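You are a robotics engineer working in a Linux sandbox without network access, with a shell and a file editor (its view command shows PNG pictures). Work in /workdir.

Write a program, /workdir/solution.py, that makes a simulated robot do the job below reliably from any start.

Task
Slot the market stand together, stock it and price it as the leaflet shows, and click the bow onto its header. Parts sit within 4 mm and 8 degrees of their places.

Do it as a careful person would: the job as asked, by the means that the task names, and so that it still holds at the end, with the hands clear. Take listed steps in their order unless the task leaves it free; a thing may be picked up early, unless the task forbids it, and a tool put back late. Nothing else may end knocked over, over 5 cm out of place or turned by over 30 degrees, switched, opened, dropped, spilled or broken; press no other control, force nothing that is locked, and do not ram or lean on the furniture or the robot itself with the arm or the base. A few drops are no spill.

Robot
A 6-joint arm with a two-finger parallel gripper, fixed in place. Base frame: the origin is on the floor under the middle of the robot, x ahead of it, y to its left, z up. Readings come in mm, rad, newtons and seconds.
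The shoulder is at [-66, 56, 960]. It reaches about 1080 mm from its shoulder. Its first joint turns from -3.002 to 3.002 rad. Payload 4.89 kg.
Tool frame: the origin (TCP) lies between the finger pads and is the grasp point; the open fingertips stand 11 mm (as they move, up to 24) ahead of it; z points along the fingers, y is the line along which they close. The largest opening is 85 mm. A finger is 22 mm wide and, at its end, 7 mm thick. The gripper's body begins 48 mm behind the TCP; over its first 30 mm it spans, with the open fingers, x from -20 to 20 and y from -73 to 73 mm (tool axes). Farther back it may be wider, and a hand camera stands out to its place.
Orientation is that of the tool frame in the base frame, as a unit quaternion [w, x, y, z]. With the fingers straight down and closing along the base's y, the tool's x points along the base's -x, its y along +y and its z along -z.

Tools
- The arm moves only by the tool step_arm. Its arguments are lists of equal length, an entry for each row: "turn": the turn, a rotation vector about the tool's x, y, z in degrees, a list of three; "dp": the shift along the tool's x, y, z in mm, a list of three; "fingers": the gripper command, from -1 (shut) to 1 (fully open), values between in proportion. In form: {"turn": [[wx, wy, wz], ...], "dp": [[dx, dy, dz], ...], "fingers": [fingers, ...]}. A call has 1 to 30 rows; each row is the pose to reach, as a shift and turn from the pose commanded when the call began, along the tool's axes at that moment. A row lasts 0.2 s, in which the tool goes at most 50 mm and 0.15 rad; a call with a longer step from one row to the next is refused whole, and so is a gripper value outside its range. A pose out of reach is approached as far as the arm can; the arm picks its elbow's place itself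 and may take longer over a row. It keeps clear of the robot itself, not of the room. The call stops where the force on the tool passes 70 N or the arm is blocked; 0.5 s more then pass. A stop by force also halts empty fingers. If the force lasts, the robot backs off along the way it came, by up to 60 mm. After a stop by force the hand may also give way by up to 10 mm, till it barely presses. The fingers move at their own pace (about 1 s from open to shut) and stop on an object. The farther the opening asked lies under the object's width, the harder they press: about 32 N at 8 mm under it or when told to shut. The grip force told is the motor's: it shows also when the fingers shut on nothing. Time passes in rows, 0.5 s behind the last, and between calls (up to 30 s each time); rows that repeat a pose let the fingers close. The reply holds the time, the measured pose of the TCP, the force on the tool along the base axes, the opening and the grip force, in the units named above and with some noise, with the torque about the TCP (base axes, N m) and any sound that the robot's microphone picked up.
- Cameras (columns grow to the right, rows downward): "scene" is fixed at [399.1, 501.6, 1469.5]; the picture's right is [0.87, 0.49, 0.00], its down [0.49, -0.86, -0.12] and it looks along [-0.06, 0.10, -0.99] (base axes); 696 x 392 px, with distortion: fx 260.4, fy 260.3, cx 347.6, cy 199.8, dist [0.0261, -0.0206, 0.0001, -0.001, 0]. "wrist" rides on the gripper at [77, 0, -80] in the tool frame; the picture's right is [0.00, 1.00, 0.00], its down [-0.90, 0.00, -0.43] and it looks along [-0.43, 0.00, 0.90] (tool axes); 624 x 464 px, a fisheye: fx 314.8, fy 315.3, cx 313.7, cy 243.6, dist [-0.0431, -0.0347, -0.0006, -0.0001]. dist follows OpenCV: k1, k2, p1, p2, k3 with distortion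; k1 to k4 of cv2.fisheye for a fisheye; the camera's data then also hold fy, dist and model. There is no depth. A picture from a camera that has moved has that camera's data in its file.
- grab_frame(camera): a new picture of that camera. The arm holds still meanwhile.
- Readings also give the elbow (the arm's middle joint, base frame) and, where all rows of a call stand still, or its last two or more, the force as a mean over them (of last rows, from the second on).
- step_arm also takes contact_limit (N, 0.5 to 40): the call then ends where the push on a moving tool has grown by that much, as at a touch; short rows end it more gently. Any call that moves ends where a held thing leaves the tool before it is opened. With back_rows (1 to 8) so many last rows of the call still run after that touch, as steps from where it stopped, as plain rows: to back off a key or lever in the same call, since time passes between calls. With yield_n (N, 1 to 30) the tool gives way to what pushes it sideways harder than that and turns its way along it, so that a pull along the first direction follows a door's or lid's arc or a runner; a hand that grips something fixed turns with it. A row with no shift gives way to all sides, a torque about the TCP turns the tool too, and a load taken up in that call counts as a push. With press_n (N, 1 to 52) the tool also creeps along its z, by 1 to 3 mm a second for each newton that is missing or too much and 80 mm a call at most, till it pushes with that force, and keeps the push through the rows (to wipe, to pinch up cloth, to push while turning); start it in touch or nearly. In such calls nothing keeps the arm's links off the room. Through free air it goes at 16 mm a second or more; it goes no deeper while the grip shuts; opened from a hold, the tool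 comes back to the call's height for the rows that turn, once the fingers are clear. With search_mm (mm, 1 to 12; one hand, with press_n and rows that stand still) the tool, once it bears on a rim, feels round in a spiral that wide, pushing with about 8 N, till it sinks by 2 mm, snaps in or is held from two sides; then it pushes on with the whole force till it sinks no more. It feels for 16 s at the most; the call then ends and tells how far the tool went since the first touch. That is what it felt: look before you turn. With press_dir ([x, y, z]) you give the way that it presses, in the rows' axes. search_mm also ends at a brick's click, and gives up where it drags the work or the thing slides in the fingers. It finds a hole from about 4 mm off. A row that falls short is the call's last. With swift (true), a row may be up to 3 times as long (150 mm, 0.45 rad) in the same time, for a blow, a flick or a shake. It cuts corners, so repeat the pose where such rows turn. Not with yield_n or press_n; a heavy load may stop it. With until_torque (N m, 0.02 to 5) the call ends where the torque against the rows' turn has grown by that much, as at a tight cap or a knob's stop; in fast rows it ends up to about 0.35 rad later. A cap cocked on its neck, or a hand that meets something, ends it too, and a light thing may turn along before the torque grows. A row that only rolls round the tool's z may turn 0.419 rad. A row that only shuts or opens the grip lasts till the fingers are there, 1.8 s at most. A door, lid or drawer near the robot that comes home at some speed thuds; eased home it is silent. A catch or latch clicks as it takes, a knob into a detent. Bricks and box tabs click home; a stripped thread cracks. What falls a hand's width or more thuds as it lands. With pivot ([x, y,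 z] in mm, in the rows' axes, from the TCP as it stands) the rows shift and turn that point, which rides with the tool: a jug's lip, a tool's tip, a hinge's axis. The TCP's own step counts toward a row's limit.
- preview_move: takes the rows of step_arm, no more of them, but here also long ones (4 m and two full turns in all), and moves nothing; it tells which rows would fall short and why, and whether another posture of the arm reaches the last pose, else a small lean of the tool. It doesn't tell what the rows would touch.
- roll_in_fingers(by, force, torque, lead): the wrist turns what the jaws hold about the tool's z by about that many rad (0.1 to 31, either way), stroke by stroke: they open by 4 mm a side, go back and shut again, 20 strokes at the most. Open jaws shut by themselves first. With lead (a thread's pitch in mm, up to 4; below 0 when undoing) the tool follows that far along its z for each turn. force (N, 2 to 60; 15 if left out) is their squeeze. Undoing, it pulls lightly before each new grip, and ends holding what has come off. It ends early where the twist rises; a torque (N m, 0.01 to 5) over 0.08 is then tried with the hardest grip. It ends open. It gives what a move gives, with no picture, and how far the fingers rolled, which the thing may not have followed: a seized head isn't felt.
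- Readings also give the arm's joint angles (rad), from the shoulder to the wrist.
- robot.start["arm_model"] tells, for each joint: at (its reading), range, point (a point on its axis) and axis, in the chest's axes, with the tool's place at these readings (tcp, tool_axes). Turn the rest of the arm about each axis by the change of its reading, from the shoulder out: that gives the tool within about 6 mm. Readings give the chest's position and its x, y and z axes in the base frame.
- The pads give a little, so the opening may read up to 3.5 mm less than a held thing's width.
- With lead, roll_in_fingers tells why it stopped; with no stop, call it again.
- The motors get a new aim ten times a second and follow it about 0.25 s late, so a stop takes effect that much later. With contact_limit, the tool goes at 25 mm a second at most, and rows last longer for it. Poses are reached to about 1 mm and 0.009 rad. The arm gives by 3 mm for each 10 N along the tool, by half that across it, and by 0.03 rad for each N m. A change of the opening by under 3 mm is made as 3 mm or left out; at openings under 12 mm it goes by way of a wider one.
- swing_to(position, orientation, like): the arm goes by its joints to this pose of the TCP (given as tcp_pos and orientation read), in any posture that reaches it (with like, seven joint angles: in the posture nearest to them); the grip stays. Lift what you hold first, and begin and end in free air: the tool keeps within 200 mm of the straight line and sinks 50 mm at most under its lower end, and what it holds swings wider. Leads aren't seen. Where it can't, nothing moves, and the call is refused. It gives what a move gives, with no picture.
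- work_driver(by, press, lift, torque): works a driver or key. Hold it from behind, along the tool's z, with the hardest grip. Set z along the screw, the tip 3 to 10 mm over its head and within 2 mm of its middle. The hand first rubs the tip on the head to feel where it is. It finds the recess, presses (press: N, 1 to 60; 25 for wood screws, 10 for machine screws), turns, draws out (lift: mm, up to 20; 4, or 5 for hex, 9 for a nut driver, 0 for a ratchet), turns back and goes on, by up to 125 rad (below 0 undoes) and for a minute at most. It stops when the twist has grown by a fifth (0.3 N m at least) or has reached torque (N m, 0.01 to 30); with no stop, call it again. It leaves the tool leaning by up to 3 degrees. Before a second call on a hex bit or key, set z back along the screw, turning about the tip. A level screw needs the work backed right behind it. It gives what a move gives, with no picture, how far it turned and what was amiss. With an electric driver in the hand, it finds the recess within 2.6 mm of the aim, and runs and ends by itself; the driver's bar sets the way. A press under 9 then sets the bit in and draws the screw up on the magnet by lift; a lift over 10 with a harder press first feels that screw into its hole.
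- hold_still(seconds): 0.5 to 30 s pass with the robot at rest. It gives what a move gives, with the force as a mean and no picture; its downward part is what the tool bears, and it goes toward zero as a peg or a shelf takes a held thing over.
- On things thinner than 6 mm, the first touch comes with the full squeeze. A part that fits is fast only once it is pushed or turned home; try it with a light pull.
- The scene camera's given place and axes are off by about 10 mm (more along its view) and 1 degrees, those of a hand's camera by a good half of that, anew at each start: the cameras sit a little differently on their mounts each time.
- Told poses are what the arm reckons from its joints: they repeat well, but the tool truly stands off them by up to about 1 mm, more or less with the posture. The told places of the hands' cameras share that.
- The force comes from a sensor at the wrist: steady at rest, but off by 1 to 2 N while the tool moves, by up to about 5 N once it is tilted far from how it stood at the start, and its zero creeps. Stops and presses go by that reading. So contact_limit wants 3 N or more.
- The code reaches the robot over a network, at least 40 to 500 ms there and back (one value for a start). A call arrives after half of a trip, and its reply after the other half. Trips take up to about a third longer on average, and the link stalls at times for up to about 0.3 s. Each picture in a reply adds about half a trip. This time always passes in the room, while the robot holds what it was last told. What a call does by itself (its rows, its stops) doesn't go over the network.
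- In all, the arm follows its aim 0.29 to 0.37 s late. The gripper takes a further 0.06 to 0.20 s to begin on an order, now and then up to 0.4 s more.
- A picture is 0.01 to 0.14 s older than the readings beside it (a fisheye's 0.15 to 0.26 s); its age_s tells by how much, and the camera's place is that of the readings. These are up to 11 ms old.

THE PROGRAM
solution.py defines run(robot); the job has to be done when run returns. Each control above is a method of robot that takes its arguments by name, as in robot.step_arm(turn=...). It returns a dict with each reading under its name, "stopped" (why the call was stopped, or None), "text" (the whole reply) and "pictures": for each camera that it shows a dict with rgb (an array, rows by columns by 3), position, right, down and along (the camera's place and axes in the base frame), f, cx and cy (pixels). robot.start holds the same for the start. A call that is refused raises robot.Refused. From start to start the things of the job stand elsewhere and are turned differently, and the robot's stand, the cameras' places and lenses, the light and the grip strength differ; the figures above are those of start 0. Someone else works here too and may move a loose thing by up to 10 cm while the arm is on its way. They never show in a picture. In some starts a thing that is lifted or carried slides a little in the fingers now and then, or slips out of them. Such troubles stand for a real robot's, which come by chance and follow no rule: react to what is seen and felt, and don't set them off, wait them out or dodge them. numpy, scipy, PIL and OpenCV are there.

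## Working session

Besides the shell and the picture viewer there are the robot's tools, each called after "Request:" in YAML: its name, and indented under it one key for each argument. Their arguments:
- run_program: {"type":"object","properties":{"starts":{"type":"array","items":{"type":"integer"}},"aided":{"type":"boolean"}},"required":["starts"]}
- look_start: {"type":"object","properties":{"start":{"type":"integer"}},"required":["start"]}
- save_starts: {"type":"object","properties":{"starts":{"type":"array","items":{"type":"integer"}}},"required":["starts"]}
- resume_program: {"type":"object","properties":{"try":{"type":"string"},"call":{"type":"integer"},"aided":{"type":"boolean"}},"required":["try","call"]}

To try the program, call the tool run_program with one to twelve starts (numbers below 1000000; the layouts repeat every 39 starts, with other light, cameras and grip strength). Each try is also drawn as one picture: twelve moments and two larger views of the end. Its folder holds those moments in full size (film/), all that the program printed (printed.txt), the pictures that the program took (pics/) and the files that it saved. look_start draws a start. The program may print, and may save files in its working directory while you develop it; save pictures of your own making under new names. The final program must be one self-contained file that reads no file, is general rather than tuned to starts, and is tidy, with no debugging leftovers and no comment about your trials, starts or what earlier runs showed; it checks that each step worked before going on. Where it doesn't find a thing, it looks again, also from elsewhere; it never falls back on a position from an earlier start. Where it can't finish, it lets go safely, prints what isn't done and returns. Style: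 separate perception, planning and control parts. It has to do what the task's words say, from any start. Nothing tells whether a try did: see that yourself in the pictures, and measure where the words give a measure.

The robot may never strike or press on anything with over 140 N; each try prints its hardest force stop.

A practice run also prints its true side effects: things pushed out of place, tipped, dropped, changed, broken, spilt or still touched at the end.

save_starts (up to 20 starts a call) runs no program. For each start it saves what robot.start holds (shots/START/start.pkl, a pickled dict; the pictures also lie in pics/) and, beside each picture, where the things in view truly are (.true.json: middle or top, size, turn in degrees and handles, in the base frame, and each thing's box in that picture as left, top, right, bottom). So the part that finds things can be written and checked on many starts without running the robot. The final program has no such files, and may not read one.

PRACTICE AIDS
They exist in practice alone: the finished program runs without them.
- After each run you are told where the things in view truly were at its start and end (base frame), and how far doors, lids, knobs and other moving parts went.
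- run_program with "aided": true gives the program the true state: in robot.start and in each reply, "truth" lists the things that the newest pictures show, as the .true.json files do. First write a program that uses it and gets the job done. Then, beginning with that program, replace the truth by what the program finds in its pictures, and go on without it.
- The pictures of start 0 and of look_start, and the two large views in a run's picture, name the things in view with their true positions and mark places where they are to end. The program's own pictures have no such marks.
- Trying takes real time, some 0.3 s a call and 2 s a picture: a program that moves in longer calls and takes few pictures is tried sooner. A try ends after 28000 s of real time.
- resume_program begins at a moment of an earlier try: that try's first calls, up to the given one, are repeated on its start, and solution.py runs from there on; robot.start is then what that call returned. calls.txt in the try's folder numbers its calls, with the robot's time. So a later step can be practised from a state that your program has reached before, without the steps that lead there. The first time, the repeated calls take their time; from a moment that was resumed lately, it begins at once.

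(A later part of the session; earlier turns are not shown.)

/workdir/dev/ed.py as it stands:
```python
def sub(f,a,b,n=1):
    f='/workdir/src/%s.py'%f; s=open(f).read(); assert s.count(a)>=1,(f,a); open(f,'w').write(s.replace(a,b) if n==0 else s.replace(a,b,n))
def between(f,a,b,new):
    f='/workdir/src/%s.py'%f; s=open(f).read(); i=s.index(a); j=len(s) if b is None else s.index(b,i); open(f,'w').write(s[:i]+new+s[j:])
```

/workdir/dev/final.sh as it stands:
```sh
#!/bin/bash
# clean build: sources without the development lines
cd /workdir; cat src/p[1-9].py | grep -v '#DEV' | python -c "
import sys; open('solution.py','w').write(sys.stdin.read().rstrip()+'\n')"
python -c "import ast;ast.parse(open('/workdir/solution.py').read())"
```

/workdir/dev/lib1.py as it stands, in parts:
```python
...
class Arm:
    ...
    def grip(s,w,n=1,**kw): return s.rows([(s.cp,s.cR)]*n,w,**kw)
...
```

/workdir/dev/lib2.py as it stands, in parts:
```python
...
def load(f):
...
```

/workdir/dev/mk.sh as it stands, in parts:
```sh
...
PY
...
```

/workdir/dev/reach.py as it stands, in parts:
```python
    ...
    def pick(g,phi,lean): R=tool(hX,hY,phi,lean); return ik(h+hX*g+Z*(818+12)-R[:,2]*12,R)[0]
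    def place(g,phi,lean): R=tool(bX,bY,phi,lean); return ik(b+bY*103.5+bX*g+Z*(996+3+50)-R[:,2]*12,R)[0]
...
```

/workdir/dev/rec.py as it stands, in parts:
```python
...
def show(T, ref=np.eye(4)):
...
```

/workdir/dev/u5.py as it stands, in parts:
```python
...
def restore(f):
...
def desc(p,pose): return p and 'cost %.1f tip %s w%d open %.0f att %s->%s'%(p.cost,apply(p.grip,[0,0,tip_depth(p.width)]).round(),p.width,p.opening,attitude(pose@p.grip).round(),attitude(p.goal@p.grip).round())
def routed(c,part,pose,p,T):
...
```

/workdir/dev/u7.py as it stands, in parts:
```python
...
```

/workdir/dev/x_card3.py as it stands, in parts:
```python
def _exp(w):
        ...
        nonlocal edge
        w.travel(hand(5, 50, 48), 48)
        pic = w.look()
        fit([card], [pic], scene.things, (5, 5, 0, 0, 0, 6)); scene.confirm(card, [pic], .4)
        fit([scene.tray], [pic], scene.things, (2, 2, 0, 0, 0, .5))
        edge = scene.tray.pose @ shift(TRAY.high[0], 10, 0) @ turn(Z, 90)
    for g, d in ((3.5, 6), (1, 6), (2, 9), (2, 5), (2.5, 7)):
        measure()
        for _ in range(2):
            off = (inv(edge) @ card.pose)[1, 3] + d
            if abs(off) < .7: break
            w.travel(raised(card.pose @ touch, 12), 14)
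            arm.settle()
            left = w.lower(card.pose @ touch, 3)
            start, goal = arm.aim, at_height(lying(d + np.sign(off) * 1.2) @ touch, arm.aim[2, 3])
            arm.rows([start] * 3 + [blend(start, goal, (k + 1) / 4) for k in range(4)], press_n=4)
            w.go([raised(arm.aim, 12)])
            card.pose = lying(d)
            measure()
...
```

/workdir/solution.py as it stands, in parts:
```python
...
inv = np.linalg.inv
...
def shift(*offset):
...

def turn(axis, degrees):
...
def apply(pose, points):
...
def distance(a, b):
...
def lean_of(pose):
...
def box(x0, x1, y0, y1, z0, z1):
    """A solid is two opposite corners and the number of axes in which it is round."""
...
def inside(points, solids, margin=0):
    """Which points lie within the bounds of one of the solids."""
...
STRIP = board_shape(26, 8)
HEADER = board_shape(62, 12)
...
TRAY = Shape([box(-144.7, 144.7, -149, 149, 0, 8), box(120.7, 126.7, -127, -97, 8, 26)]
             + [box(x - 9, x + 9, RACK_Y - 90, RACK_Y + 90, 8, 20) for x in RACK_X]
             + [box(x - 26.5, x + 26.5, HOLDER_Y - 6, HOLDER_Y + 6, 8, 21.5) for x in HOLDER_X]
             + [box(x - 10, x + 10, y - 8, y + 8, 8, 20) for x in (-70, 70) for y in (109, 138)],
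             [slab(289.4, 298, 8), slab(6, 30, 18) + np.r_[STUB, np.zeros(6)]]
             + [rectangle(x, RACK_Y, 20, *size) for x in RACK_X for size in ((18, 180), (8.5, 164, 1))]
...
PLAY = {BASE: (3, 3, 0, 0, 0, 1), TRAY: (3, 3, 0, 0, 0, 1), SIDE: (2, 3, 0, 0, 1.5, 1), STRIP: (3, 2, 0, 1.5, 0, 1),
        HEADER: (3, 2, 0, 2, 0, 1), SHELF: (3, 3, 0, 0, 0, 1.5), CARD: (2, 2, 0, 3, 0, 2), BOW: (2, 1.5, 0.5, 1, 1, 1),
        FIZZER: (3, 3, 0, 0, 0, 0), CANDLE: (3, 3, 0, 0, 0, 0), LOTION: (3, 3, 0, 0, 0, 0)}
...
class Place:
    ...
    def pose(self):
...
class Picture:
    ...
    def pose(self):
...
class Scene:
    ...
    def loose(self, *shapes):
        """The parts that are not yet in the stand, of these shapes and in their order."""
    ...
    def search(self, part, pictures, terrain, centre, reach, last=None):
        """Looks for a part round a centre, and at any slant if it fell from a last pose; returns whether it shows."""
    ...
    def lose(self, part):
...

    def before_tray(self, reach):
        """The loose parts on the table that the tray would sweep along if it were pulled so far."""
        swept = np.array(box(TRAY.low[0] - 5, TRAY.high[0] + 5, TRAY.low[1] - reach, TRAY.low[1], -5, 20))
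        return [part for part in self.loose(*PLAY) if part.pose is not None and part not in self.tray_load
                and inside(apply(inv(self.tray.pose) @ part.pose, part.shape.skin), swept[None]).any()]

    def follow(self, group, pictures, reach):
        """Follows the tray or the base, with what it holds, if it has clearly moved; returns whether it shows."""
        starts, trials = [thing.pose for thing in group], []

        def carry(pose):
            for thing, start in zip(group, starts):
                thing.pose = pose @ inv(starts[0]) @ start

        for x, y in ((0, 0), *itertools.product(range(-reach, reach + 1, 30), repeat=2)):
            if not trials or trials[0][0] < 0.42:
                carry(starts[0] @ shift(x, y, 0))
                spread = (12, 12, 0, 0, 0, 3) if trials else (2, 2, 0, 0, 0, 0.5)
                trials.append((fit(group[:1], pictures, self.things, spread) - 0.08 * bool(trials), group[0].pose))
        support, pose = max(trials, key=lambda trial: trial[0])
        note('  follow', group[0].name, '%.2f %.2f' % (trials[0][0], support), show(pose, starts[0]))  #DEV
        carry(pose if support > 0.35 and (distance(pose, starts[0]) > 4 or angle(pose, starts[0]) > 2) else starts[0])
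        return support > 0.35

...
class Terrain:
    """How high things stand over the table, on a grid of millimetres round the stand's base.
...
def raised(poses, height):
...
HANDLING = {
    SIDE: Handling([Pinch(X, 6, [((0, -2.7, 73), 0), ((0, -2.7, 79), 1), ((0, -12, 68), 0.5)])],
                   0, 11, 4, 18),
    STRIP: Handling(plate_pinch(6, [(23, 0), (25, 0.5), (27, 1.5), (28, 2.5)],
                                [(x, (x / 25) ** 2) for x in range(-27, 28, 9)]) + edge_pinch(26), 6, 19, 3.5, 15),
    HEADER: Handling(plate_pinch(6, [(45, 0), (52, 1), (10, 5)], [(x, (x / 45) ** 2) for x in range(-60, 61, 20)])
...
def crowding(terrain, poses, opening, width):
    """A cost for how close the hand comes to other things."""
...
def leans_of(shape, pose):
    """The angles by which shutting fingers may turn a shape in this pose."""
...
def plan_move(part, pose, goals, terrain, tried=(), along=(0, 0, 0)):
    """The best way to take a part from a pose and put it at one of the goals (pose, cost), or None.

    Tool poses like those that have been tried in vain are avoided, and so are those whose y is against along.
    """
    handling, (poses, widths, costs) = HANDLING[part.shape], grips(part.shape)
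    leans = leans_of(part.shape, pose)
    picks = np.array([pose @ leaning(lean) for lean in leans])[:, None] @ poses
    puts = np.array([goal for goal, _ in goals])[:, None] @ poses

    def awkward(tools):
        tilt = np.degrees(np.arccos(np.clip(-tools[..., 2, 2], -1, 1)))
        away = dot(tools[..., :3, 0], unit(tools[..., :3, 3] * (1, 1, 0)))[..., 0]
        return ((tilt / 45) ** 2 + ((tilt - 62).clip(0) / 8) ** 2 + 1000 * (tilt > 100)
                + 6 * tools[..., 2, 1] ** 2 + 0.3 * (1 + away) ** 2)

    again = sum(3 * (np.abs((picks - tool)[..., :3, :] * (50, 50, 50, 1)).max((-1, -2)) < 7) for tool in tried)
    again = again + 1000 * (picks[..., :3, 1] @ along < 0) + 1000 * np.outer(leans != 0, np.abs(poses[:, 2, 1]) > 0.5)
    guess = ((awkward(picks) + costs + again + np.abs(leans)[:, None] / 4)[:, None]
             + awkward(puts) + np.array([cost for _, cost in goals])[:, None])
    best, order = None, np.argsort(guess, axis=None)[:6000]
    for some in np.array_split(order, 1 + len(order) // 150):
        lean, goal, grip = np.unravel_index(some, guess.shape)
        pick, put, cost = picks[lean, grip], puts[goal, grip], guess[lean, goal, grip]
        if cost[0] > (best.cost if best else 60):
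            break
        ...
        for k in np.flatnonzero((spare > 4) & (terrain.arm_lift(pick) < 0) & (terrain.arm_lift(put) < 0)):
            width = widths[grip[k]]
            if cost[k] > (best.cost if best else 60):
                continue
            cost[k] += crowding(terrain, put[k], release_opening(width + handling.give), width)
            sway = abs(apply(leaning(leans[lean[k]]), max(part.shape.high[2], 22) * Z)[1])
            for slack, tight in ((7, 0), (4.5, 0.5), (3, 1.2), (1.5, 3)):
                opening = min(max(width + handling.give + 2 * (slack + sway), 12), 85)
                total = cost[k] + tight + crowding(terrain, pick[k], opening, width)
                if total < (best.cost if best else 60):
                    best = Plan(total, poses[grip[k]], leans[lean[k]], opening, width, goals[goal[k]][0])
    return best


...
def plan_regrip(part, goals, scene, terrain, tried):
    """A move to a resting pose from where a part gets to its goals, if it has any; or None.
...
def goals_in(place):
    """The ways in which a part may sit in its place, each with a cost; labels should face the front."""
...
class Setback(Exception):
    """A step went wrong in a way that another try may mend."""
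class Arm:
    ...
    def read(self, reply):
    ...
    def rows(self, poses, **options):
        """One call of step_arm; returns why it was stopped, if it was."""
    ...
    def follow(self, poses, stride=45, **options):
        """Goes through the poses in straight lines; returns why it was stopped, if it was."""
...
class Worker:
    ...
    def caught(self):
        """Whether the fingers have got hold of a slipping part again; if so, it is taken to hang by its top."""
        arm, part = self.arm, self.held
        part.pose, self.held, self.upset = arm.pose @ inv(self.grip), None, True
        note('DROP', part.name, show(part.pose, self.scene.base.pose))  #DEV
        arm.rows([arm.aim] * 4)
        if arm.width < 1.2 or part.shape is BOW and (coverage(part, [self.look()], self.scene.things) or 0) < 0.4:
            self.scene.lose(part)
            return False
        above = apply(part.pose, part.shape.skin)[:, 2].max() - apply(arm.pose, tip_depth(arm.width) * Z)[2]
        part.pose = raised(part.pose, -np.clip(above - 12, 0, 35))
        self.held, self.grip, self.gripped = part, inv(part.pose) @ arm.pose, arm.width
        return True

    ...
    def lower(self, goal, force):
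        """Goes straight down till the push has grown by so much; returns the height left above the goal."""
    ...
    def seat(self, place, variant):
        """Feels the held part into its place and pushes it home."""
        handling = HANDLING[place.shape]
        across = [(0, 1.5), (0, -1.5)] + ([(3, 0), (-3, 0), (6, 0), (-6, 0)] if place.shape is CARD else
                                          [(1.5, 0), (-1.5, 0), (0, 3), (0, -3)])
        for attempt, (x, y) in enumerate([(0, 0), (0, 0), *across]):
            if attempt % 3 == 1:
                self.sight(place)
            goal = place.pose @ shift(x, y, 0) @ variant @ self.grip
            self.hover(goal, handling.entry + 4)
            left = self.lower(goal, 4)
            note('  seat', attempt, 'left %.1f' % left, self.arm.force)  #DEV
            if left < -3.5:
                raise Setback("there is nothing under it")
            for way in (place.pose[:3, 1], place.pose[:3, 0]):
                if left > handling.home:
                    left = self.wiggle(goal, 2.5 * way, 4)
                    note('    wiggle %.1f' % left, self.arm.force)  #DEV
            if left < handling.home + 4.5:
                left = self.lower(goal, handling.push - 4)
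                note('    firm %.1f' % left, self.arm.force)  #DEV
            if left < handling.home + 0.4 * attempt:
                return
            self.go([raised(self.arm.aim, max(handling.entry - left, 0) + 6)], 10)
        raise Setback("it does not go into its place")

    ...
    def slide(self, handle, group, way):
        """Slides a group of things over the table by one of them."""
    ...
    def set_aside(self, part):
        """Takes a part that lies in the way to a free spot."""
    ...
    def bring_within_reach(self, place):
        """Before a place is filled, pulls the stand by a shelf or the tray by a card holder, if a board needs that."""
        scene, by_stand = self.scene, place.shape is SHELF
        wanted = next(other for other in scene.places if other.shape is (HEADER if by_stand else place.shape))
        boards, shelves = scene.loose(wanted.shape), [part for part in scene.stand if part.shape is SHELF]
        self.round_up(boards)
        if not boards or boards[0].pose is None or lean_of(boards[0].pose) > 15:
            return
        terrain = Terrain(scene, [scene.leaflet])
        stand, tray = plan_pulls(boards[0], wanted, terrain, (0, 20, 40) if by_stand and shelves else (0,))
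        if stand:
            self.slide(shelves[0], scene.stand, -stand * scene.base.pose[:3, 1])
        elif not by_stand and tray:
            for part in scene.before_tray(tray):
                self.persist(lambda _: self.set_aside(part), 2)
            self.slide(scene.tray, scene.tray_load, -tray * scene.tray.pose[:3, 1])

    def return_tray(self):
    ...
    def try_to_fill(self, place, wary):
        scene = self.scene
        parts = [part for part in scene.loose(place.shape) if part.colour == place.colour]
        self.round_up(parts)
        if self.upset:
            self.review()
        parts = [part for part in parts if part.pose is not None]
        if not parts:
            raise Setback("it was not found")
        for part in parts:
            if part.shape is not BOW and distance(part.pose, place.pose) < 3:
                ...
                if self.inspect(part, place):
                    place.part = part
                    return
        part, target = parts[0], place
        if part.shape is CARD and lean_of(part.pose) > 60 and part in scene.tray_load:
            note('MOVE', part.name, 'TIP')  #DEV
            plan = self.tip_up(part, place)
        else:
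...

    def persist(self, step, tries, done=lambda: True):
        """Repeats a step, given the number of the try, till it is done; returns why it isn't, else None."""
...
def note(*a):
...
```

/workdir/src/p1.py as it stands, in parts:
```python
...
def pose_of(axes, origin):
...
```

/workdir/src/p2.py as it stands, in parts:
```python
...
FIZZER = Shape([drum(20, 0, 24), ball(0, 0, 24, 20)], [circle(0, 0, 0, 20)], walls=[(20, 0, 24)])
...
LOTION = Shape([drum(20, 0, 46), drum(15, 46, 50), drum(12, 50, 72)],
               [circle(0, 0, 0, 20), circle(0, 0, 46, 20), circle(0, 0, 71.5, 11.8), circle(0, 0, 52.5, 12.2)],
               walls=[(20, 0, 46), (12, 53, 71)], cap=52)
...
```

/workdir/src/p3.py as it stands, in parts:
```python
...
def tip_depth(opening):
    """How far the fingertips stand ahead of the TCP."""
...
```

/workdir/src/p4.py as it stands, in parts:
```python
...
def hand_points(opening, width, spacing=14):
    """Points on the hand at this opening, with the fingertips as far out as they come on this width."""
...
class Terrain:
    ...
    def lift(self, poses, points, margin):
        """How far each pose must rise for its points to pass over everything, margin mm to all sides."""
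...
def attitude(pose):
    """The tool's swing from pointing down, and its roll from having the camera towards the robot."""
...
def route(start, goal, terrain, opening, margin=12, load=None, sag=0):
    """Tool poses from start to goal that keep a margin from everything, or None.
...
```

```bash
cd /workdir && python3 - <<'EOF'
exec(open('/workdir/dev/ed.py').read())
sub('p6','''        arm.rows([arm.aim] * 4)
        if arm.width < 1.2''','''        for _ in range(2):
            arm.rows([arm.aim] * 4)
        if arm.width < 1.2''')
sub('p6','''        """Feels the held part into its place and pushes it home."""
        handling = HANDLING[place.shape]
''','''        """Feels the held part into its place and pushes it home; the header's height in the fingers is least sure."""
        handling, doubt = HANDLING[place.shape], 4 * (place.shape is HEADER)
''')
sub('p6','''            left = self.lower(goal, 4)
            note('  seat', attempt, 'left %.1f' % left, self.arm.force)  #DEV
            if left < -3.5:
''','''            left = self.lower(raised(goal, -doubt), 4) - doubt
            note('  seat', attempt, 'left %.1f' % left, self.arm.force)  #DEV
            if left < -3.5 - doubt:
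''')
sub('p4','''    leans = leans_of(part.shape, pose)
''','''    leans, by_edges = leans_of(part.shape, pose), np.abs(poses[:, 2, 1]) > 0.5
''')
sub('p4','''np.outer(leans != 0, np.abs(poses[:, 2, 1]) > 0.5)''','''np.outer(leans != 0, by_edges)''')
sub('p4','''crowding(terrain, pick[k], opening, width)
''','''crowding(terrain, pick[k], opening, width) * (1 + 3 * by_edges[grip[k]])
''')
between('p3','    def before_tray(','    def follow(','''    def beside_tray(self, y0, y1):
        """The loose parts on the table in a band as wide as the tray, in front of it or behind it."""
        band = np.array([box(TRAY.low[0] - 5, TRAY.high[0] + 5, y0, y1, -5, 20)])
        return [part for part in self.loose(*PLAY) if part.pose is not None and part not in self.tray_load
                and inside(apply(inv(self.tray.pose) @ part.pose, part.shape.skin), band).any()]

''')
sub('p6','''            for part in scene.before_tray(tray):
                self.persist(lambda _: self.set_aside(part), 2)
            self.slide(scene.tray, scene.tray_load, -tray * scene.tray.pose[:3, 1])
''','''            self.pull_tray(tray)

    def pull_tray(self, far):
        scene = self.scene
        for part in scene.beside_tray(TRAY.low[1] - far, TRAY.low[1]):
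            self.persist(lambda _: self.set_aside(part), 2)
        self.slide(scene.tray, scene.tray_load, -far * scene.tray.pose[:3, 1])

    def make_room(self, board):
        """Pulls the tray away from a board that lies too close behind it for a finger to get between them."""
        scene = self.scene
        if (lean_of(board.pose) > 70 and board in scene.beside_tray(0, TRAY.high[1] + 17)
                and distance(scene.tray.pose, self.tray_home) < 60):
            self.pull_tray(22)
            scene.lose(board)
            raise Setback("it lay against the tray")
''')
sub('p6','''                    place.part = part
                    return
        part, target''','''                    place.part = part
                    return
            if part.shape in (STRIP, HEADER):
                self.make_room(part)
        part, target''')
EOF
python3 - <<'EOF'
import pickle
d=pickle.load(open('/workdir/runs/066_start300341/p088.pkl','rb'))['state']
print(d['placed'],sum(d['astray']))
names=['left side','right side','name strip','front shelf','middle shelf','back shelf']+['f']*3+['candle']*3+['l']*3+['c']*3+['header','bow']
import re
it=iter(d['placed']); d['placed']=[next(it) if re.search('side|strip|front shelf|middle shelf|candle|header',n) else None for n in names]
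pickle.dump(d,open('/workdir/dev/s0538.pkl','wb')); print(d['placed'])
EOF
STATE=dev/s0538.pkl ONLY='side|strip|front shelf|middle shelf|candle|header' bash dev/mk.sh; python3 -m pyflakes solution.py 2>&1 | head; python3 dev/u7.py runs/063_start300133/s0922.pkl runs/063_start300174/s0991.pkl; python3 - <<'EOF'
exec(open('/workdir/dev/u5.py').read())
import re
c=restore('/workdir/dev/s0538.pkl'); h=c.loose(HEADER)[0]; place=c.places[-2]
for y in (156.5,160,163,166,170,178.5):
    h.pose=c.tray.pose@shift(-67.5,y,3)@turn(X,-90); T=Terrain(c,[t for t in c.things if t is not h]); p=plan_regrip(h,goals_in(place),c,T,[])
    print(y,h in c.beside_tray(0,TRAY.high[1]+17),desc(p,h.pose),p and routed(c,h,h.pose,p,T))
EOF
```

```text
[0, 1, 2, 3, 4, 9, 10, 11, None] 1
[0, 1, 2, 3, 4, None, None, None, None, 9, 10, 11, None, None, None, None, None, None, None, None]
python3.13: No module named pyflakes
runs/063_start300133/s0922.pkl [119.1 183.6   4.8] [-90.5   1.   -0.2] direct None
   cost 26.2 tip [37. -3. 31.] w62 open 76 att [-0. 21. 91.]->[ -7. -19. -69.] NO ROUTE 9.5s
   crowd 0.0 2.2 35.3131462879287 [-52.6  20.4 140. ] [  -0.1  127.2 -127.2]
      then cost 14.2 tip [ 0.  0. 36.] w6 open 64 att [ 86. -28. -72.]->[  0.  -0. 102.] route 60 top 1081
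runs/063_start300174/s0991.pkl [210.7 164.9  70.7] [-179.6    7.9   -0.3] direct None
   cost 34.7 tip [-2.  0. 19.] w6 open 20 att [ 1. 15. 93.]->[41. 22. 76.] route 25 top 872 2.5s
   crowd 0.0 0.0 27.036512324306386 [356.2  13.1  53.8] [-134.9    6.2   -2.6]
      then None None
156.5 True None None
160 True cost 24.8 tip [40. -0. 31.] w62 open 65 att [ 0.  0. 82.]->[ -0.   0. -70.] route 77 top 974
163 True cost 20.7 tip [40.  1. 31.] w62 open 71 att [ 0.  0. 82.]->[ -0.   0. -70.] route 77 top 972
166 False cost 20.2 tip [40.  1. 31.] w62 open 76 att [ 0.  0. 82.]->[ -0.   0. -70.] route 77 top 972
170 False cost 20.2 tip [40.  1. 31.] w62 open 76 att [ 0.  0. 82.]->[ -0.   0. -70.] route 77 top 972
178.5 False cost 19.3 tip [ 0.  1. 31.] w62 open 76 att [ 0.  0. 85.]->[ -0.   0. -73.] route 78 top 972
```

Request:
resume_program:
  try: "066_start300341"
  call: 538

```text
start 300341: the program ran to its end; ended at 1062 s after 148 calls; force stops 0; side effects: none; picture: runs/067_start300341/film.png
truly, at the start (base frame, mm): plywood stand base middle [315.0, 663.0, 769.0], turned -39.0 degrees; stepped side middle [455.0, 516.0, 884.0], turned -39.0 degrees; stepped side middle [483.0, 493.0, 884.0], turned -39.0 degrees; pink header board middle [662.0, 567.0, 799.0], turned -39.0 degrees; teal name strip middle [643.0, 544.0, 781.0], turned -39.0 degrees; white stand shelf middle [52.0, 822.0, 783.0], turned -45.0 degrees; pink bath fizzer middle [543.0, 387.0, 790.0], turned -39.0 degrees; blue bath fizzer middle [590.0, 347.0, 790.0], turned -39.0 degrees; yellow bath fizzer middle [495.0, 426.0, 790.0], turned -39.0 degrees; yellow price card middle [500.0, 350.0, 792.0], turned -39.0 degrees; white stand shelf middle [112.0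, 882.0, 783.0], turned -45.0 degrees; green votive candle middle [632.0, 398.0, 793.0], turned -39.0 degrees; orange votive candle middle [536.0, 477.0, 793.0], turned -39.0 degrees; purple votive candle middle [584.0, 438.0, 793.0], turned -39.0 degrees; green price card middle [544.0, 314.0, 792.0], turned -39.0 degrees; white stand shelf middle [172.0, 943.0, 783.0], turned -45.0 degrees
truly, at the end (base frame, mm): plywood stand base middle [315.0, 663.0, 769.0], turned -39.0 degrees; stepped side middle [227.0, 733.0, 883.0], turned -39.0 degrees; stepped side middle [402.0, 592.0, 883.0], turned -39.0 degrees; pink header board middle [640.0, 648.0, 763.0], turned -39.0 degrees; teal name strip middle [249.0, 582.0, 794.0], turned -39.0 degrees; white stand shelf middle [275.0, 614.0, 815.0], turned -39.0 degrees; pink bath fizzer middle [540.0, 347.0, 790.0], turned -8.0 degrees; blue bath fizzer middle [590.0, 346.0, 790.0], turned -39.0 degrees; yellow bath fizzer middle [494.0, 425.0, 790.0], turned -39.0 degrees; yellow price card middle [499.0, 350.0, 792.0], turned -39.0 degrees; white stand shelf middle [313.0, 661.0, 850.0], turned -39.0 degrees; green votive candle middle [252.0, 709.0, 872.0], turned -40.0 degrees; orange votive candle middle [293.0, 676.0, 872.0], turned -37.0 degrees; purple votive candle middle [333.0, 645.0, 872.0], turned -39.0 degrees; green price card middle [543.0, 313.0, 792.0], turned -39.0 degrees; white stand shelf middle [172.0, 943.0, 783.0], turned -45.0 degrees
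Not done: header, as there is no way to take it.
calls 686 pics 36 cpu 40 time 1062.1
```

```bash
cd /workdir; grep -vE "^   pic|confirm|place moved" runs/067*/log.txt | sed -E 's/ +/ /g' | cut -c1-130 | head -50
```

```text
FILL header after call 538
 follow tray 0.73 0.73 [-0.1 -1.4 -0. ] [0. 0. 0.1]
 search header 0.65 0.79 [-68.1 156.4 2.9] [-90.5 -0.3 -0.3]
 search header 0.63 0.79 [-67.6 156.4 3.1] [-90.3 -0.2 0.3]
 follow tray 0.72 0.72 [-0.1 -1.4 0. ] [0. 0. 0.1]
 search header 0.67 0.79 [-67.5 156.5 2.6] [-90. -0.1 0.3]
 search header 0.63 0.80 [-67.6 156.6 3.3] [-90.4 -0.2 0.3]
PULL tray [-13.9 -17. -0. ] cost 4.7
MOVE tray cost 4.7 [ 12. -134. 11.] 0 26.0 [ 0. -0. 74.]
SET astray pink lotion 0.0
SET things have been moved
 follow tray 0.76 0.76 [-0.4 -0.6 0. ] [0. 0. 0.2]
SET astray pink lotion 0.0
 search header 0.65 0.80 [-68.2 157.4 2.7] [-90.2 -0.2 0.1]
 search header 0.64 0.80 [-68. 157.6 3.2] [-90.4 -0.2 0.4]
 follow tray 0.69 0.69 [-0.4 -0.5 0. ] [0. 0. 0.]
 search pink lotion 0.33 0.93 [ 51.1 -113.7 9.3] [-20.3 -5.5 39.8]
 search pink lotion 0.58 0.87 [ 4.1 -47.3 28. ] [89.7 1.2 -0.8]
SET there is no way to take it
 follow tray 0.79 0.79 [-0.3 -0.9 -0. ] [0. 0. 0.]
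 search header 0.65 0.80 [-68. 157.4 2.7] [-90.2 -0.2 0.1]
 search header 0.62 0.80 [-68. 157.6 3.1] [-90.4 -0.2 0.5]
SET there is no way to take it
SET not done header there is no way to take it
```

```bash
cd /workdir && d=runs/067_start300341; grep -n -B6 -A4 "^PULL" $d/log.txt | grep pic; python3 - <<'EOF'
import pickle,numpy as np
from PIL import Image
d='/workdir/runs/067_start300341/'
ims=[pickle.load(open(d+'p%03d.pkl'%k,'rb'))['pictures']['wrist']['rgb'] for k in (12,13,14,15)]
Image.fromarray(np.vstack([np.hstack(ims[:2]),np.hstack(ims[2:])])).save('/tmp/a.png')
EOF
k=$(grep "pic 13 " $d/log.txt | awk '{print $4}'); awk -v k=$k '$1>=k-1 && $1<=k+6' $d/steps.txt | sed -E 's/ +/ /g' | cut -c1-220
```

```text
20-   pic 10 call 582 t 884.4
21-   pic 11 call 586 t 889.3
22-   pic 12 call 590 t 894.6
23-   pic 13 call 594 t 900.2
28-   pic 14 call 599 t 914.8
593 900.2 rows 1 [-0. 0. 0.] [0. 0. 0.] 1.0 -> [717.7, 561.3, 936.8] [-0.3, 0.5, -0.2] [-0.09, -0.03, 0.02] 85.3 0.2 [0.4, 1.12, 0.0, 0.42, 1.31, 1.02, -0.65] [407.9, 155.1, 1147.0]
595 906.3 rows 1 [0. 0. 0.] [-0. -0. -0.] 1.0 -> [717.7, 561.3, 936.8] [-0.2, 0.6, -0.3] [-0.09, -0.03, 0.02] 85.3 0.0 [0.4, 1.12, 0.0, 0.42, 1.31, 1.02, -0.65] [407.9, 155.1, 1147.0]
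596 908.3 rows 1 [ 0. -0. 0.] [0. 0. 0.] -0.39 -> [717.7, 561.3, 936.8] [-0.2, 0.5, -0.4] [-0.08, -0.02, 0.02] 25.9 0.1 [0.4, 1.12, 0.0, 0.42, 1.31, 1.02, -0.65] [407.9, 155.1, 1147.0]
597 913.8 rows 20 [313.9 0.3 98.4] [ 31. -21.5 92.6] -0.39 -> [497.6, 348.7, 818.0] [-2.1, 0.6, 6.7] [-0.03, -0.18, 0.0] 27.4 0.7 [0.43, 0.43, 0.0, 1.97, 2.4, 1.57, 1.12] [217.0, 80.1, 1347.0]
598 914.8 rows 1 [-0. -0. 0.] [0. 0. 0.] -0.39 -> [497.6, 348.7, 818.0] [-2.1, 0.3, 6.6] [0.02, -0.19, 0.0] 27.4 0.3 [0.43, 0.43, 0.0, 1.97, 2.4, 1.57, 1.12] [217.0, 80.1, 1347.0]
600 919.9 rows 18 [ 82.6 292.2 -180.6] [ -3.3 -3.6 -84.6] -0.39 -> [618.6, 627.0, 995.7] [-1.0, -0.7, 0.7] [0.06, -0.12, -0.02] 27.4 0.0 [0.68, 0.84, 0.0, 0.76, 1.68, 1.56, -0.11] [302.9, 205.0, 1242.0]
```

View /tmp/a.png

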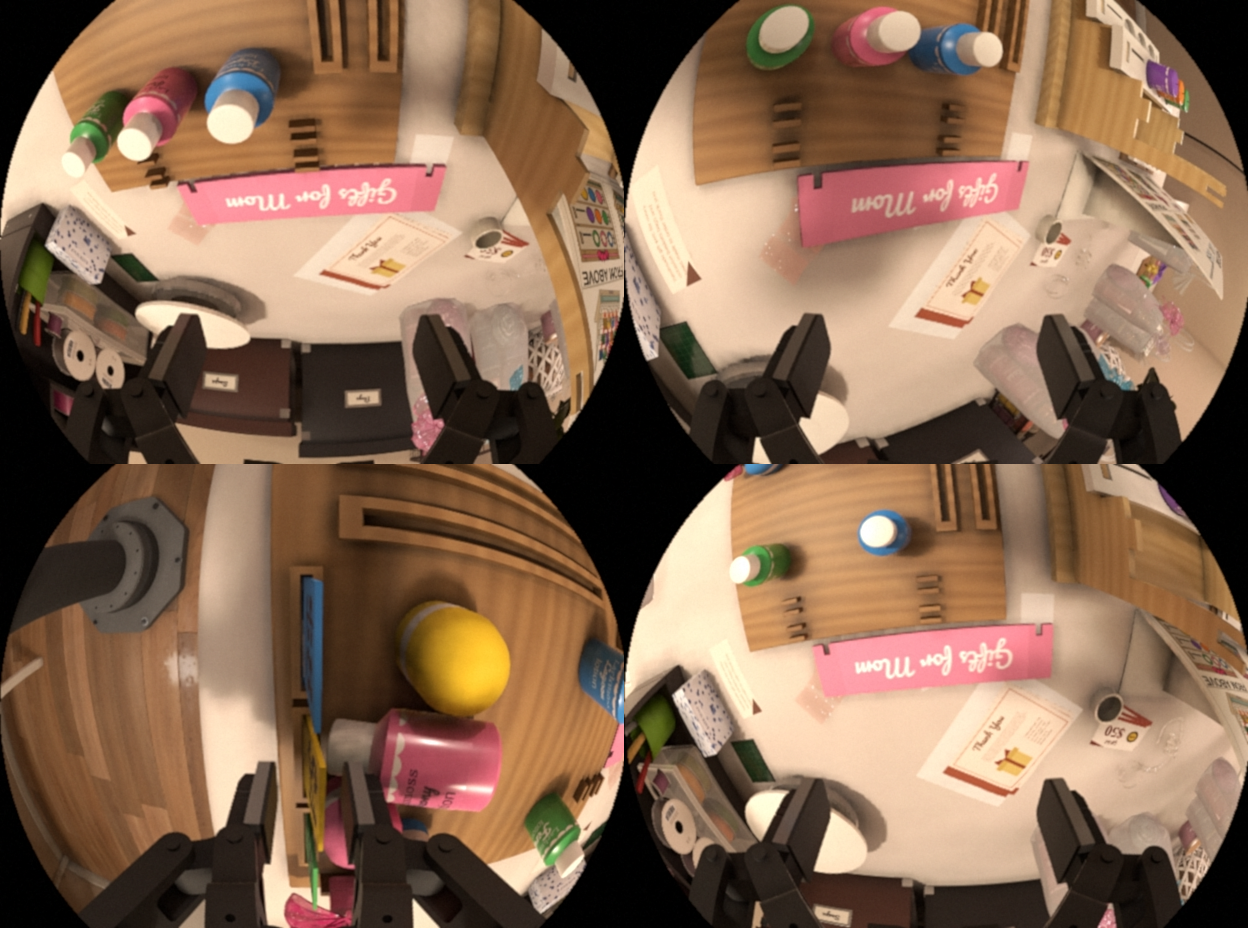

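```bash
cd /workdir && python3 - <<'EOF'
exec(open('/workdir/dev/u5.py').read())
d='/workdir/runs/067_start300341/'
c=restore(d+'p013.pkl')
for p in c.loose(LOTION,FIZZER): print(p.name,p.pose is not None and show(p.pose,c.tray.pose))
def tool(k):
    P=pickle.load(open(d+'p%03d.pkl'%k,'rb'))['pose']; return pose_of(P[1],P[0])
T=Terrain(c,c.things); r=route(tool(13),tool(14),T,26)
for q in r: print(apply(inv(c.tray.pose)@q,tip_depth(26)*Z).round(),attitude(q).round(),round(float(T.lift(q,hand_points(26,26),0))))
EOF
grep -E "call 59[5-9]" runs/067_start300341/log.txt; grep -E "^(595|596|597|598) " runs/067_start300341/calls.txt
```

```text
blue lotion [-39.5  55.3   8. ] [ 0.  0. -0.]
pink lotion [22.7 55.1  8. ] [ 0.  0. -0.]
green lotion [84.8 54.7  8. ] [ 0.  0. -0.]
pink fizzer [ 22.5 -75.7   8. ] [ 0.  0. -0.]
blue fizzer [ 84.6 -76.6   8. ] [ 0.  0. -0.]
yellow fizzer [-40.1 -76.6   8. ] [ 0.  0. -0.]
[ 34. 171. 157.] [ -3.  34. -18.] -111
[ 33. 154. 157.] [ -3.  32. -13.] -137
[ 32. 138. 138.] [-3. 30. -8.] -115
[ 30. 121. 120.] [-2. 28. -3.] -102
[ 29. 104. 104.] [-2. 26.  2.] -86
[ 28.  87. 104.] [-2. 24.  7.] -45
[ 26.  70. 103.] [-2. 22. 13.] -20
[ 25.  53. 103.] [-2. 21. 18.] -27
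[ 24.  36. 103.] [-2. 19. 23.] -25
[ 23.  19. 101.] [-1. 17. 28.] -49
[21.  2. 93.] [-1. 15. 33.] -79
[ 20. -15.  75.] [-1. 13. 38.] -62
[ 19. -32.  73.] [-1. 11. 44.] -20
[ 18. -49.  72.] [-1.  9. 49.] -17
[ 16. -66.  72.] [-0.  7. 54.] -18
[ 15. -83.  72.] [-0.  6. 59.] -19
[  14. -100.   72.] [-0.  4. 64.] -20
[  13. -117.   72.] [ 0.  2. 69.] -16
[  12. -134.   72.] [ 0. -0. 75.] -63
[  12. -134.   71.] [ 0. -0. 75.] -62
[  12. -134.   34.] [ 0. -0. 75.] -25
   pic 14 call 599 t 914.8
595 906.3 s step_arm
596 908.3 s step_arm
597 913.8 s step_arm
598 914.8 s step_arm
```

```bash
cd /workdir && grep -E "^SET|search .*lotion" runs/063_start300341/log.txt | sed -E 's/ +/ /g' | cut -c1-120; echo; grep -hE -A1 "^SET (it is not where|things have been|it has been moved|the fingers met)" runs/06[03]*/log.txt | grep -c SET; for d in runs/06[03]*; do awk -v d=${d#runs/} '/^MOVE/{m=$2" "$3} /^SET (it is not where|things have been|it has been moved|the fingers met|astray)/{print d, m, "|", $0}' $d/log.txt; done | cut -c1-110
```

```text
 search blue lotion 0.62 0.59 [-39.6 55.1 8. ] [ 0. 0. 39.3]
 search pink lotion 0.67 0.73 [22.5 55. 8. ] [ 0. 0. 39.3]
 search green lotion 0.66 0.65 [84.6 54.6 8. ] [ 0. 0. 39.3]

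8
060_start7025 yellow fizzer | SET astray green lotion 0.19241013311960628
060_start7146 blue fizzer | SET astray purple candle 0.0
060_start7146 blue fizzer | SET things have been moved
060_start7186 pink lotion | SET astray orange candle 0.09957366966442088
060_start7316 left side | SET astray blue lotion 0.19511754042526086
060_start7316 left side | SET things have been moved
060_start7316 back shelf | SET the fingers met something
060_start7316 yellow card | SET it has been moved
060_start7316 yellow card | SET it has been moved
060_start7316 yellow card | SET it has been moved
063_start200398 yellow fizzer | SET it is not where it was seen
063_start300217 green candle | SET astray purple candle 0.0
063_start300217 green candle | SET things have been moved
```

```bash
cd /workdir && for d in 063_start300217 060_start7146; do grep -E "search purple candle" runs/$d/log.txt | sed -E 's/ +/ /g' | cut -c1-100; done; grep -E "search yellow fizzer" runs/063_start200398/log.txt | sed -E 's/ +/ /g' | cut -c1-100; ls runs/067_start300341/film
```

```text
 search purple candle 0.51 0.87 [ 22.5 -11.1 8. ] [ 0. 0. 45.3]
 search purple candle 0.67 0.92 [ 22.7 -78.2 7.4] [-2.5 1.5 50.3]
 search purple candle 0.50 0.92 [ 22.8 -75.6 8. ] [ 0. 0. 45.3]
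 search purple candle 0.54 0.88 [ 22.2 -10.9 8. ] [ 0. 0. 42.]
 search purple candle 0.61 0.93 [ 4. -54.7 8. ] [ 0. 0. 42.]
 search purple candle 0.52 0.88 [ 3.7 -54.7 8. ] [ 0. 0. 42.]
 search yellow fizzer 0.50 0.95 [-40.3 -75.7 8. ] [ 0. 0. 44.9]
 search yellow fizzer 0.54 0.96 [-40.2 -76.4 8. ] [ 0. 0. 44.9]
 search yellow fizzer 0.69 0.96 [ 7.6 -41.5 12.6] [ 11.7 -13.1 28.8]
 search yellow fizzer 0.59 0.92 [ 4.7 -46.1 11. ] [ 1.7 -1.8 29.2]
00_0s.png
01_39s.png
02_78s.png
03_128s.png
04_178s.png
05_248s.png
06_390s.png
07_533s.png
08_694s.png
09_809s.png
10_948s.png
11_1062s.png
```

Request:
resume_program:
  try: "066_start300341"
  call: 538

```text
start 300341: the program ran to its end; ended at 1317 s after 308 calls; force stops 0; side effects: none; picture: runs/068_start300341/film.png
truly, at the start (base frame, mm): plywood stand base middle [315.0, 663.0, 769.0], turned -39.0 degrees; stepped side middle [455.0, 516.0, 884.0], turned -39.0 degrees; stepped side middle [483.0, 493.0, 884.0], turned -39.0 degrees; pink header board middle [662.0, 567.0, 799.0], turned -39.0 degrees; teal name strip middle [643.0, 544.0, 781.0], turned -39.0 degrees; white stand shelf middle [52.0, 822.0, 783.0], turned -45.0 degrees; pink bath fizzer middle [543.0, 387.0, 790.0], turned -39.0 degrees; blue bath fizzer middle [590.0, 347.0, 790.0], turned -39.0 degrees; yellow bath fizzer middle [495.0, 426.0, 790.0], turned -39.0 degrees; yellow price card middle [500.0, 350.0, 792.0], turned -39.0 degrees; white stand shelf middle [112.0, 882.0, 783.0], turned -45.0 degrees; green votive candle middle [632.0, 398.0, 793.0], turned -39.0 degrees; orange votive candle middle [536.0, 477.0, 793.0], turned -39.0 degrees; purple votive candle middle [584.0, 438.0, 793.0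], turned -39.0 degrees; green price card middle [544.0, 314.0, 792.0], turned -39.0 degrees; white stand shelf middle [172.0, 943.0, 783.0], turned -45.0 degrees
truly, at the end (base frame, mm): plywood stand base middle [315.0, 663.0, 769.0], turned -39.0 degrees; stepped side middle [227.0, 733.0, 883.0], turned -39.0 degrees; stepped side middle [402.0, 592.0, 883.0], turned -39.0 degrees; pink header board middle [380.0, 744.0, 992.0], turned -39.0 degrees; teal name strip middle [249.0, 582.0, 794.0], turned -39.0 degrees; white stand shelf middle [275.0, 614.0, 815.0], turned -39.0 degrees; pink bath fizzer middle [524.0, 339.0, 790.0], turned -15.0 degrees; blue bath fizzer middle [575.0, 329.0, 790.0], turned -40.0 degrees; yellow bath fizzer middle [478.0, 410.0, 790.0], turned -39.0 degrees; yellow price card middle [485.0, 333.0, 792.0], turned -40.0 degrees; white stand shelf middle [314.0, 661.0, 850.0], turned -39.0 degrees; green votive candle middle [253.0, 710.0, 872.0], turned -40.0 degrees; orange votive candle middle [294.0, 677.0, 872.0], turned -37.0 degrees; purple votive candle middle [333.0, 645.0, 872.0], turned -39.0 degrees; green price card middle [527.0, 293.0, 792.0], turned -40.0 degrees; white stand shelf middle [172.0, 943.0, 783.0], turned -45.0 degrees
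calls 846 pics 57 cpu 56 time 1316.9
```

```bash
cd /workdir; grep -vE "^   pic|confirm|place moved|follow" runs/068*/log.txt | sed -E 's/ +/ /g' | cut -c1-130 | head -50
```

```text
FILL header after call 538
 search header 0.65 0.81 [-68. 156.5 2.8] [-90.5 -0.3 -0.2]
 search header 0.63 0.80 [-67.5 156.5 3.1] [-90.4 -0.1 0.4]
 search header 0.65 0.80 [-67.6 156.6 2.6] [-90.2 -0.2 0.2]
 search header 0.62 0.80 [-67.6 156.5 3.2] [-90.5 -0.2 0.3]
PULL tray [-13.9 -17. -0. ] cost 4.7
MOVE tray cost 4.7 [ 12. -134. 11.] 0 26.0 [ 0. -0. 74.]
SET astray pink lotion 0.0
SET things have been moved
SET astray pink lotion 0.0
 search header 0.69 0.81 [-68.1 157.3 2.6] [-90.2 -0.2 0.5]
 search header 0.62 0.80 [-68.1 157.4 3.1] [-90.5 -0.2 0.5]
 search pink lotion 0.60 0.93 [ 4.2 -57.9 33.1] [ 94. -25.4 -2.5]
 search pink lotion 0.53 0.87 [ 3.9 -58.8 27.9] [ 89.4 -11.8 -15.3]
PULL tray [-13.9 -17. -0. ] cost 46.6
MOVE tray cost 46.6 [ 11. -134. 11.] 0 15.0 [ -1. 5. -106.]
 gripped tray 11.9 [-0.4 0. -0.1] [-0. -0.2 0.1]
 pulled 0.5296952128410339 [ -0.3 -22.9 -0. ] [ 0. 0. -0.4] [ 0.1 -1.2 -0. ] [ 0. 0. -0.4]
SET it lay against the tray
 search header 0.65 0.80 [-69.6 180.3 3.3] [-90.6 -0.6 0.4]
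 search header 0.65 0.80 [-69.4 180.6 3.3] [-90.5 -0.5 0.6]
MOVE header cost 19.3 [ 0. 1. 31.] 0.0 76.0 [ -0. 0. -73.]
 gripped header 61.9 [ 0.1 -0.1 -0.8] [-0.2 0.1 0. ]
 in hand 0.80 [ 0.2 -0. -0.1] [ 0. -0.1 -0.1] 0.80 0.79
 in hand 0.60 [-0.7 1. 0.3] [-0.3 0. 0.3] 0.60 0.60
SET it does not sit right
 search header 0.76 0.81 [-383.2 35.8 139.7] [ -0.9 126.7 -127.1]
 search header 0.74 0.81 [-383.4 35.6 139.8] [ -0.8 126.1 -127.5]
MOVE header cost 14.0 [ 0. 0. 36.] 21.0 64.43762574361725 [ 0. -0. 102.]
 gripped header 6.1 [0.2 0.1 0.4] [-0.1 0.2 -0. ]
 in hand 0.60 [-0. 0.2 0.4] [ 0.1 -0.1 0.1] 0.60 0.67
 in hand 0.56 [-0.1 -0.1 16.4] [ 0. -0. -0.3] 0.34 0.50 0.55 0.56
 seat 0 left 9.9 [-0.7 -0.1 0.6]
 wiggle 8.9 [0.2 1.1 3.4]
 wiggle 8.1 [-0.6 0.3 3.4]
 firm 8.0 [0. 0.2 1.8]
 in hand 0.54 [0. 0.2 0.3] [ 0. -0.1 0.1] 0.54 0.55
 seat 1 left 7.8 [0.2 0. 1.6]
 wiggle 7.5 [0.6 0.9 3.2]
 wiggle 7.5 [-0.1 -0.1 4.1]
 firm 7.5 [0.1 0.3 1.7]
 seat 2 left 18.2 [-0.7 -0.2 0.3]
 wiggle 12.0 [-1.1 -0.2 0.6]
 wiggle 8.1 [-1.7 -1.9 1.2]
 firm -3.8 [-2. -2.5 5.2]
 misfit header 0.78 0.85 [-0.5 0.2 -0.4] [ 0.2 0.2 -0. ]
```

```bash
cd /workdir && cp -r src src_bak_068 && bash dev/final.sh && wc -l solution.py && awk 'length>120{print FILENAME": "FNR}' solution.py; grep -nE "note\(|show\(|#DEV|truth|open\(|pickle|print\(" solution.py; python3 - <<'EOF'
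import ast,re,builtins
src=open('/workdir/solution.py').read(); t=ast.parse(src)
defs={n.name for n in ast.walk(t) if isinstance(n,(ast.FunctionDef,ast.ClassDef))}
print('unused',[d for d in defs if len(re.findall(r'\b%s\b'%d,src))<2])
bound=defs|set(dir(builtins))|{n.id for n in ast.walk(t) if isinstance(n,ast.Name) and isinstance(n.ctx,ast.Store)}|{n.arg for n in ast.walk(t) if isinstance(n,ast.arg)}|{(a.asname or a.name) for n in ast.walk(t) if isinstance(n,(ast.Import,ast.ImportFrom)) for a in n.names}|{n.name for n in ast.walk(t) if isinstance(n,ast.ExceptHandler)}
print('unbound',{n.id for n in ast.walk(t) if isinstance(n,ast.Name)}-bound)
print('unused consts',[c for c in set(re.findall(r'\b[A-Z][A-Z_]{2,}\b',src)) if len(re.findall(r'\b%s\b'%c,src))<2])
print([(s,s%39) for s in range(400003,400003+12*42,42)])
EOF
```

```text
2210 solution.py
2210:        print(f"Not done: {name}, as {reason}.")
unused ['run']
unbound set()
unused consts ['BORDER_REPLICATE', 'INTER_CUBIC', 'TCP']
[(400003, 19), (400045, 22), (400087, 25), (400129, 28), (400171, 31), (400213, 34), (400255, 37), (400297, 1), (400339, 4), (400381, 7), (400423, 10), (400465, 13)]
```

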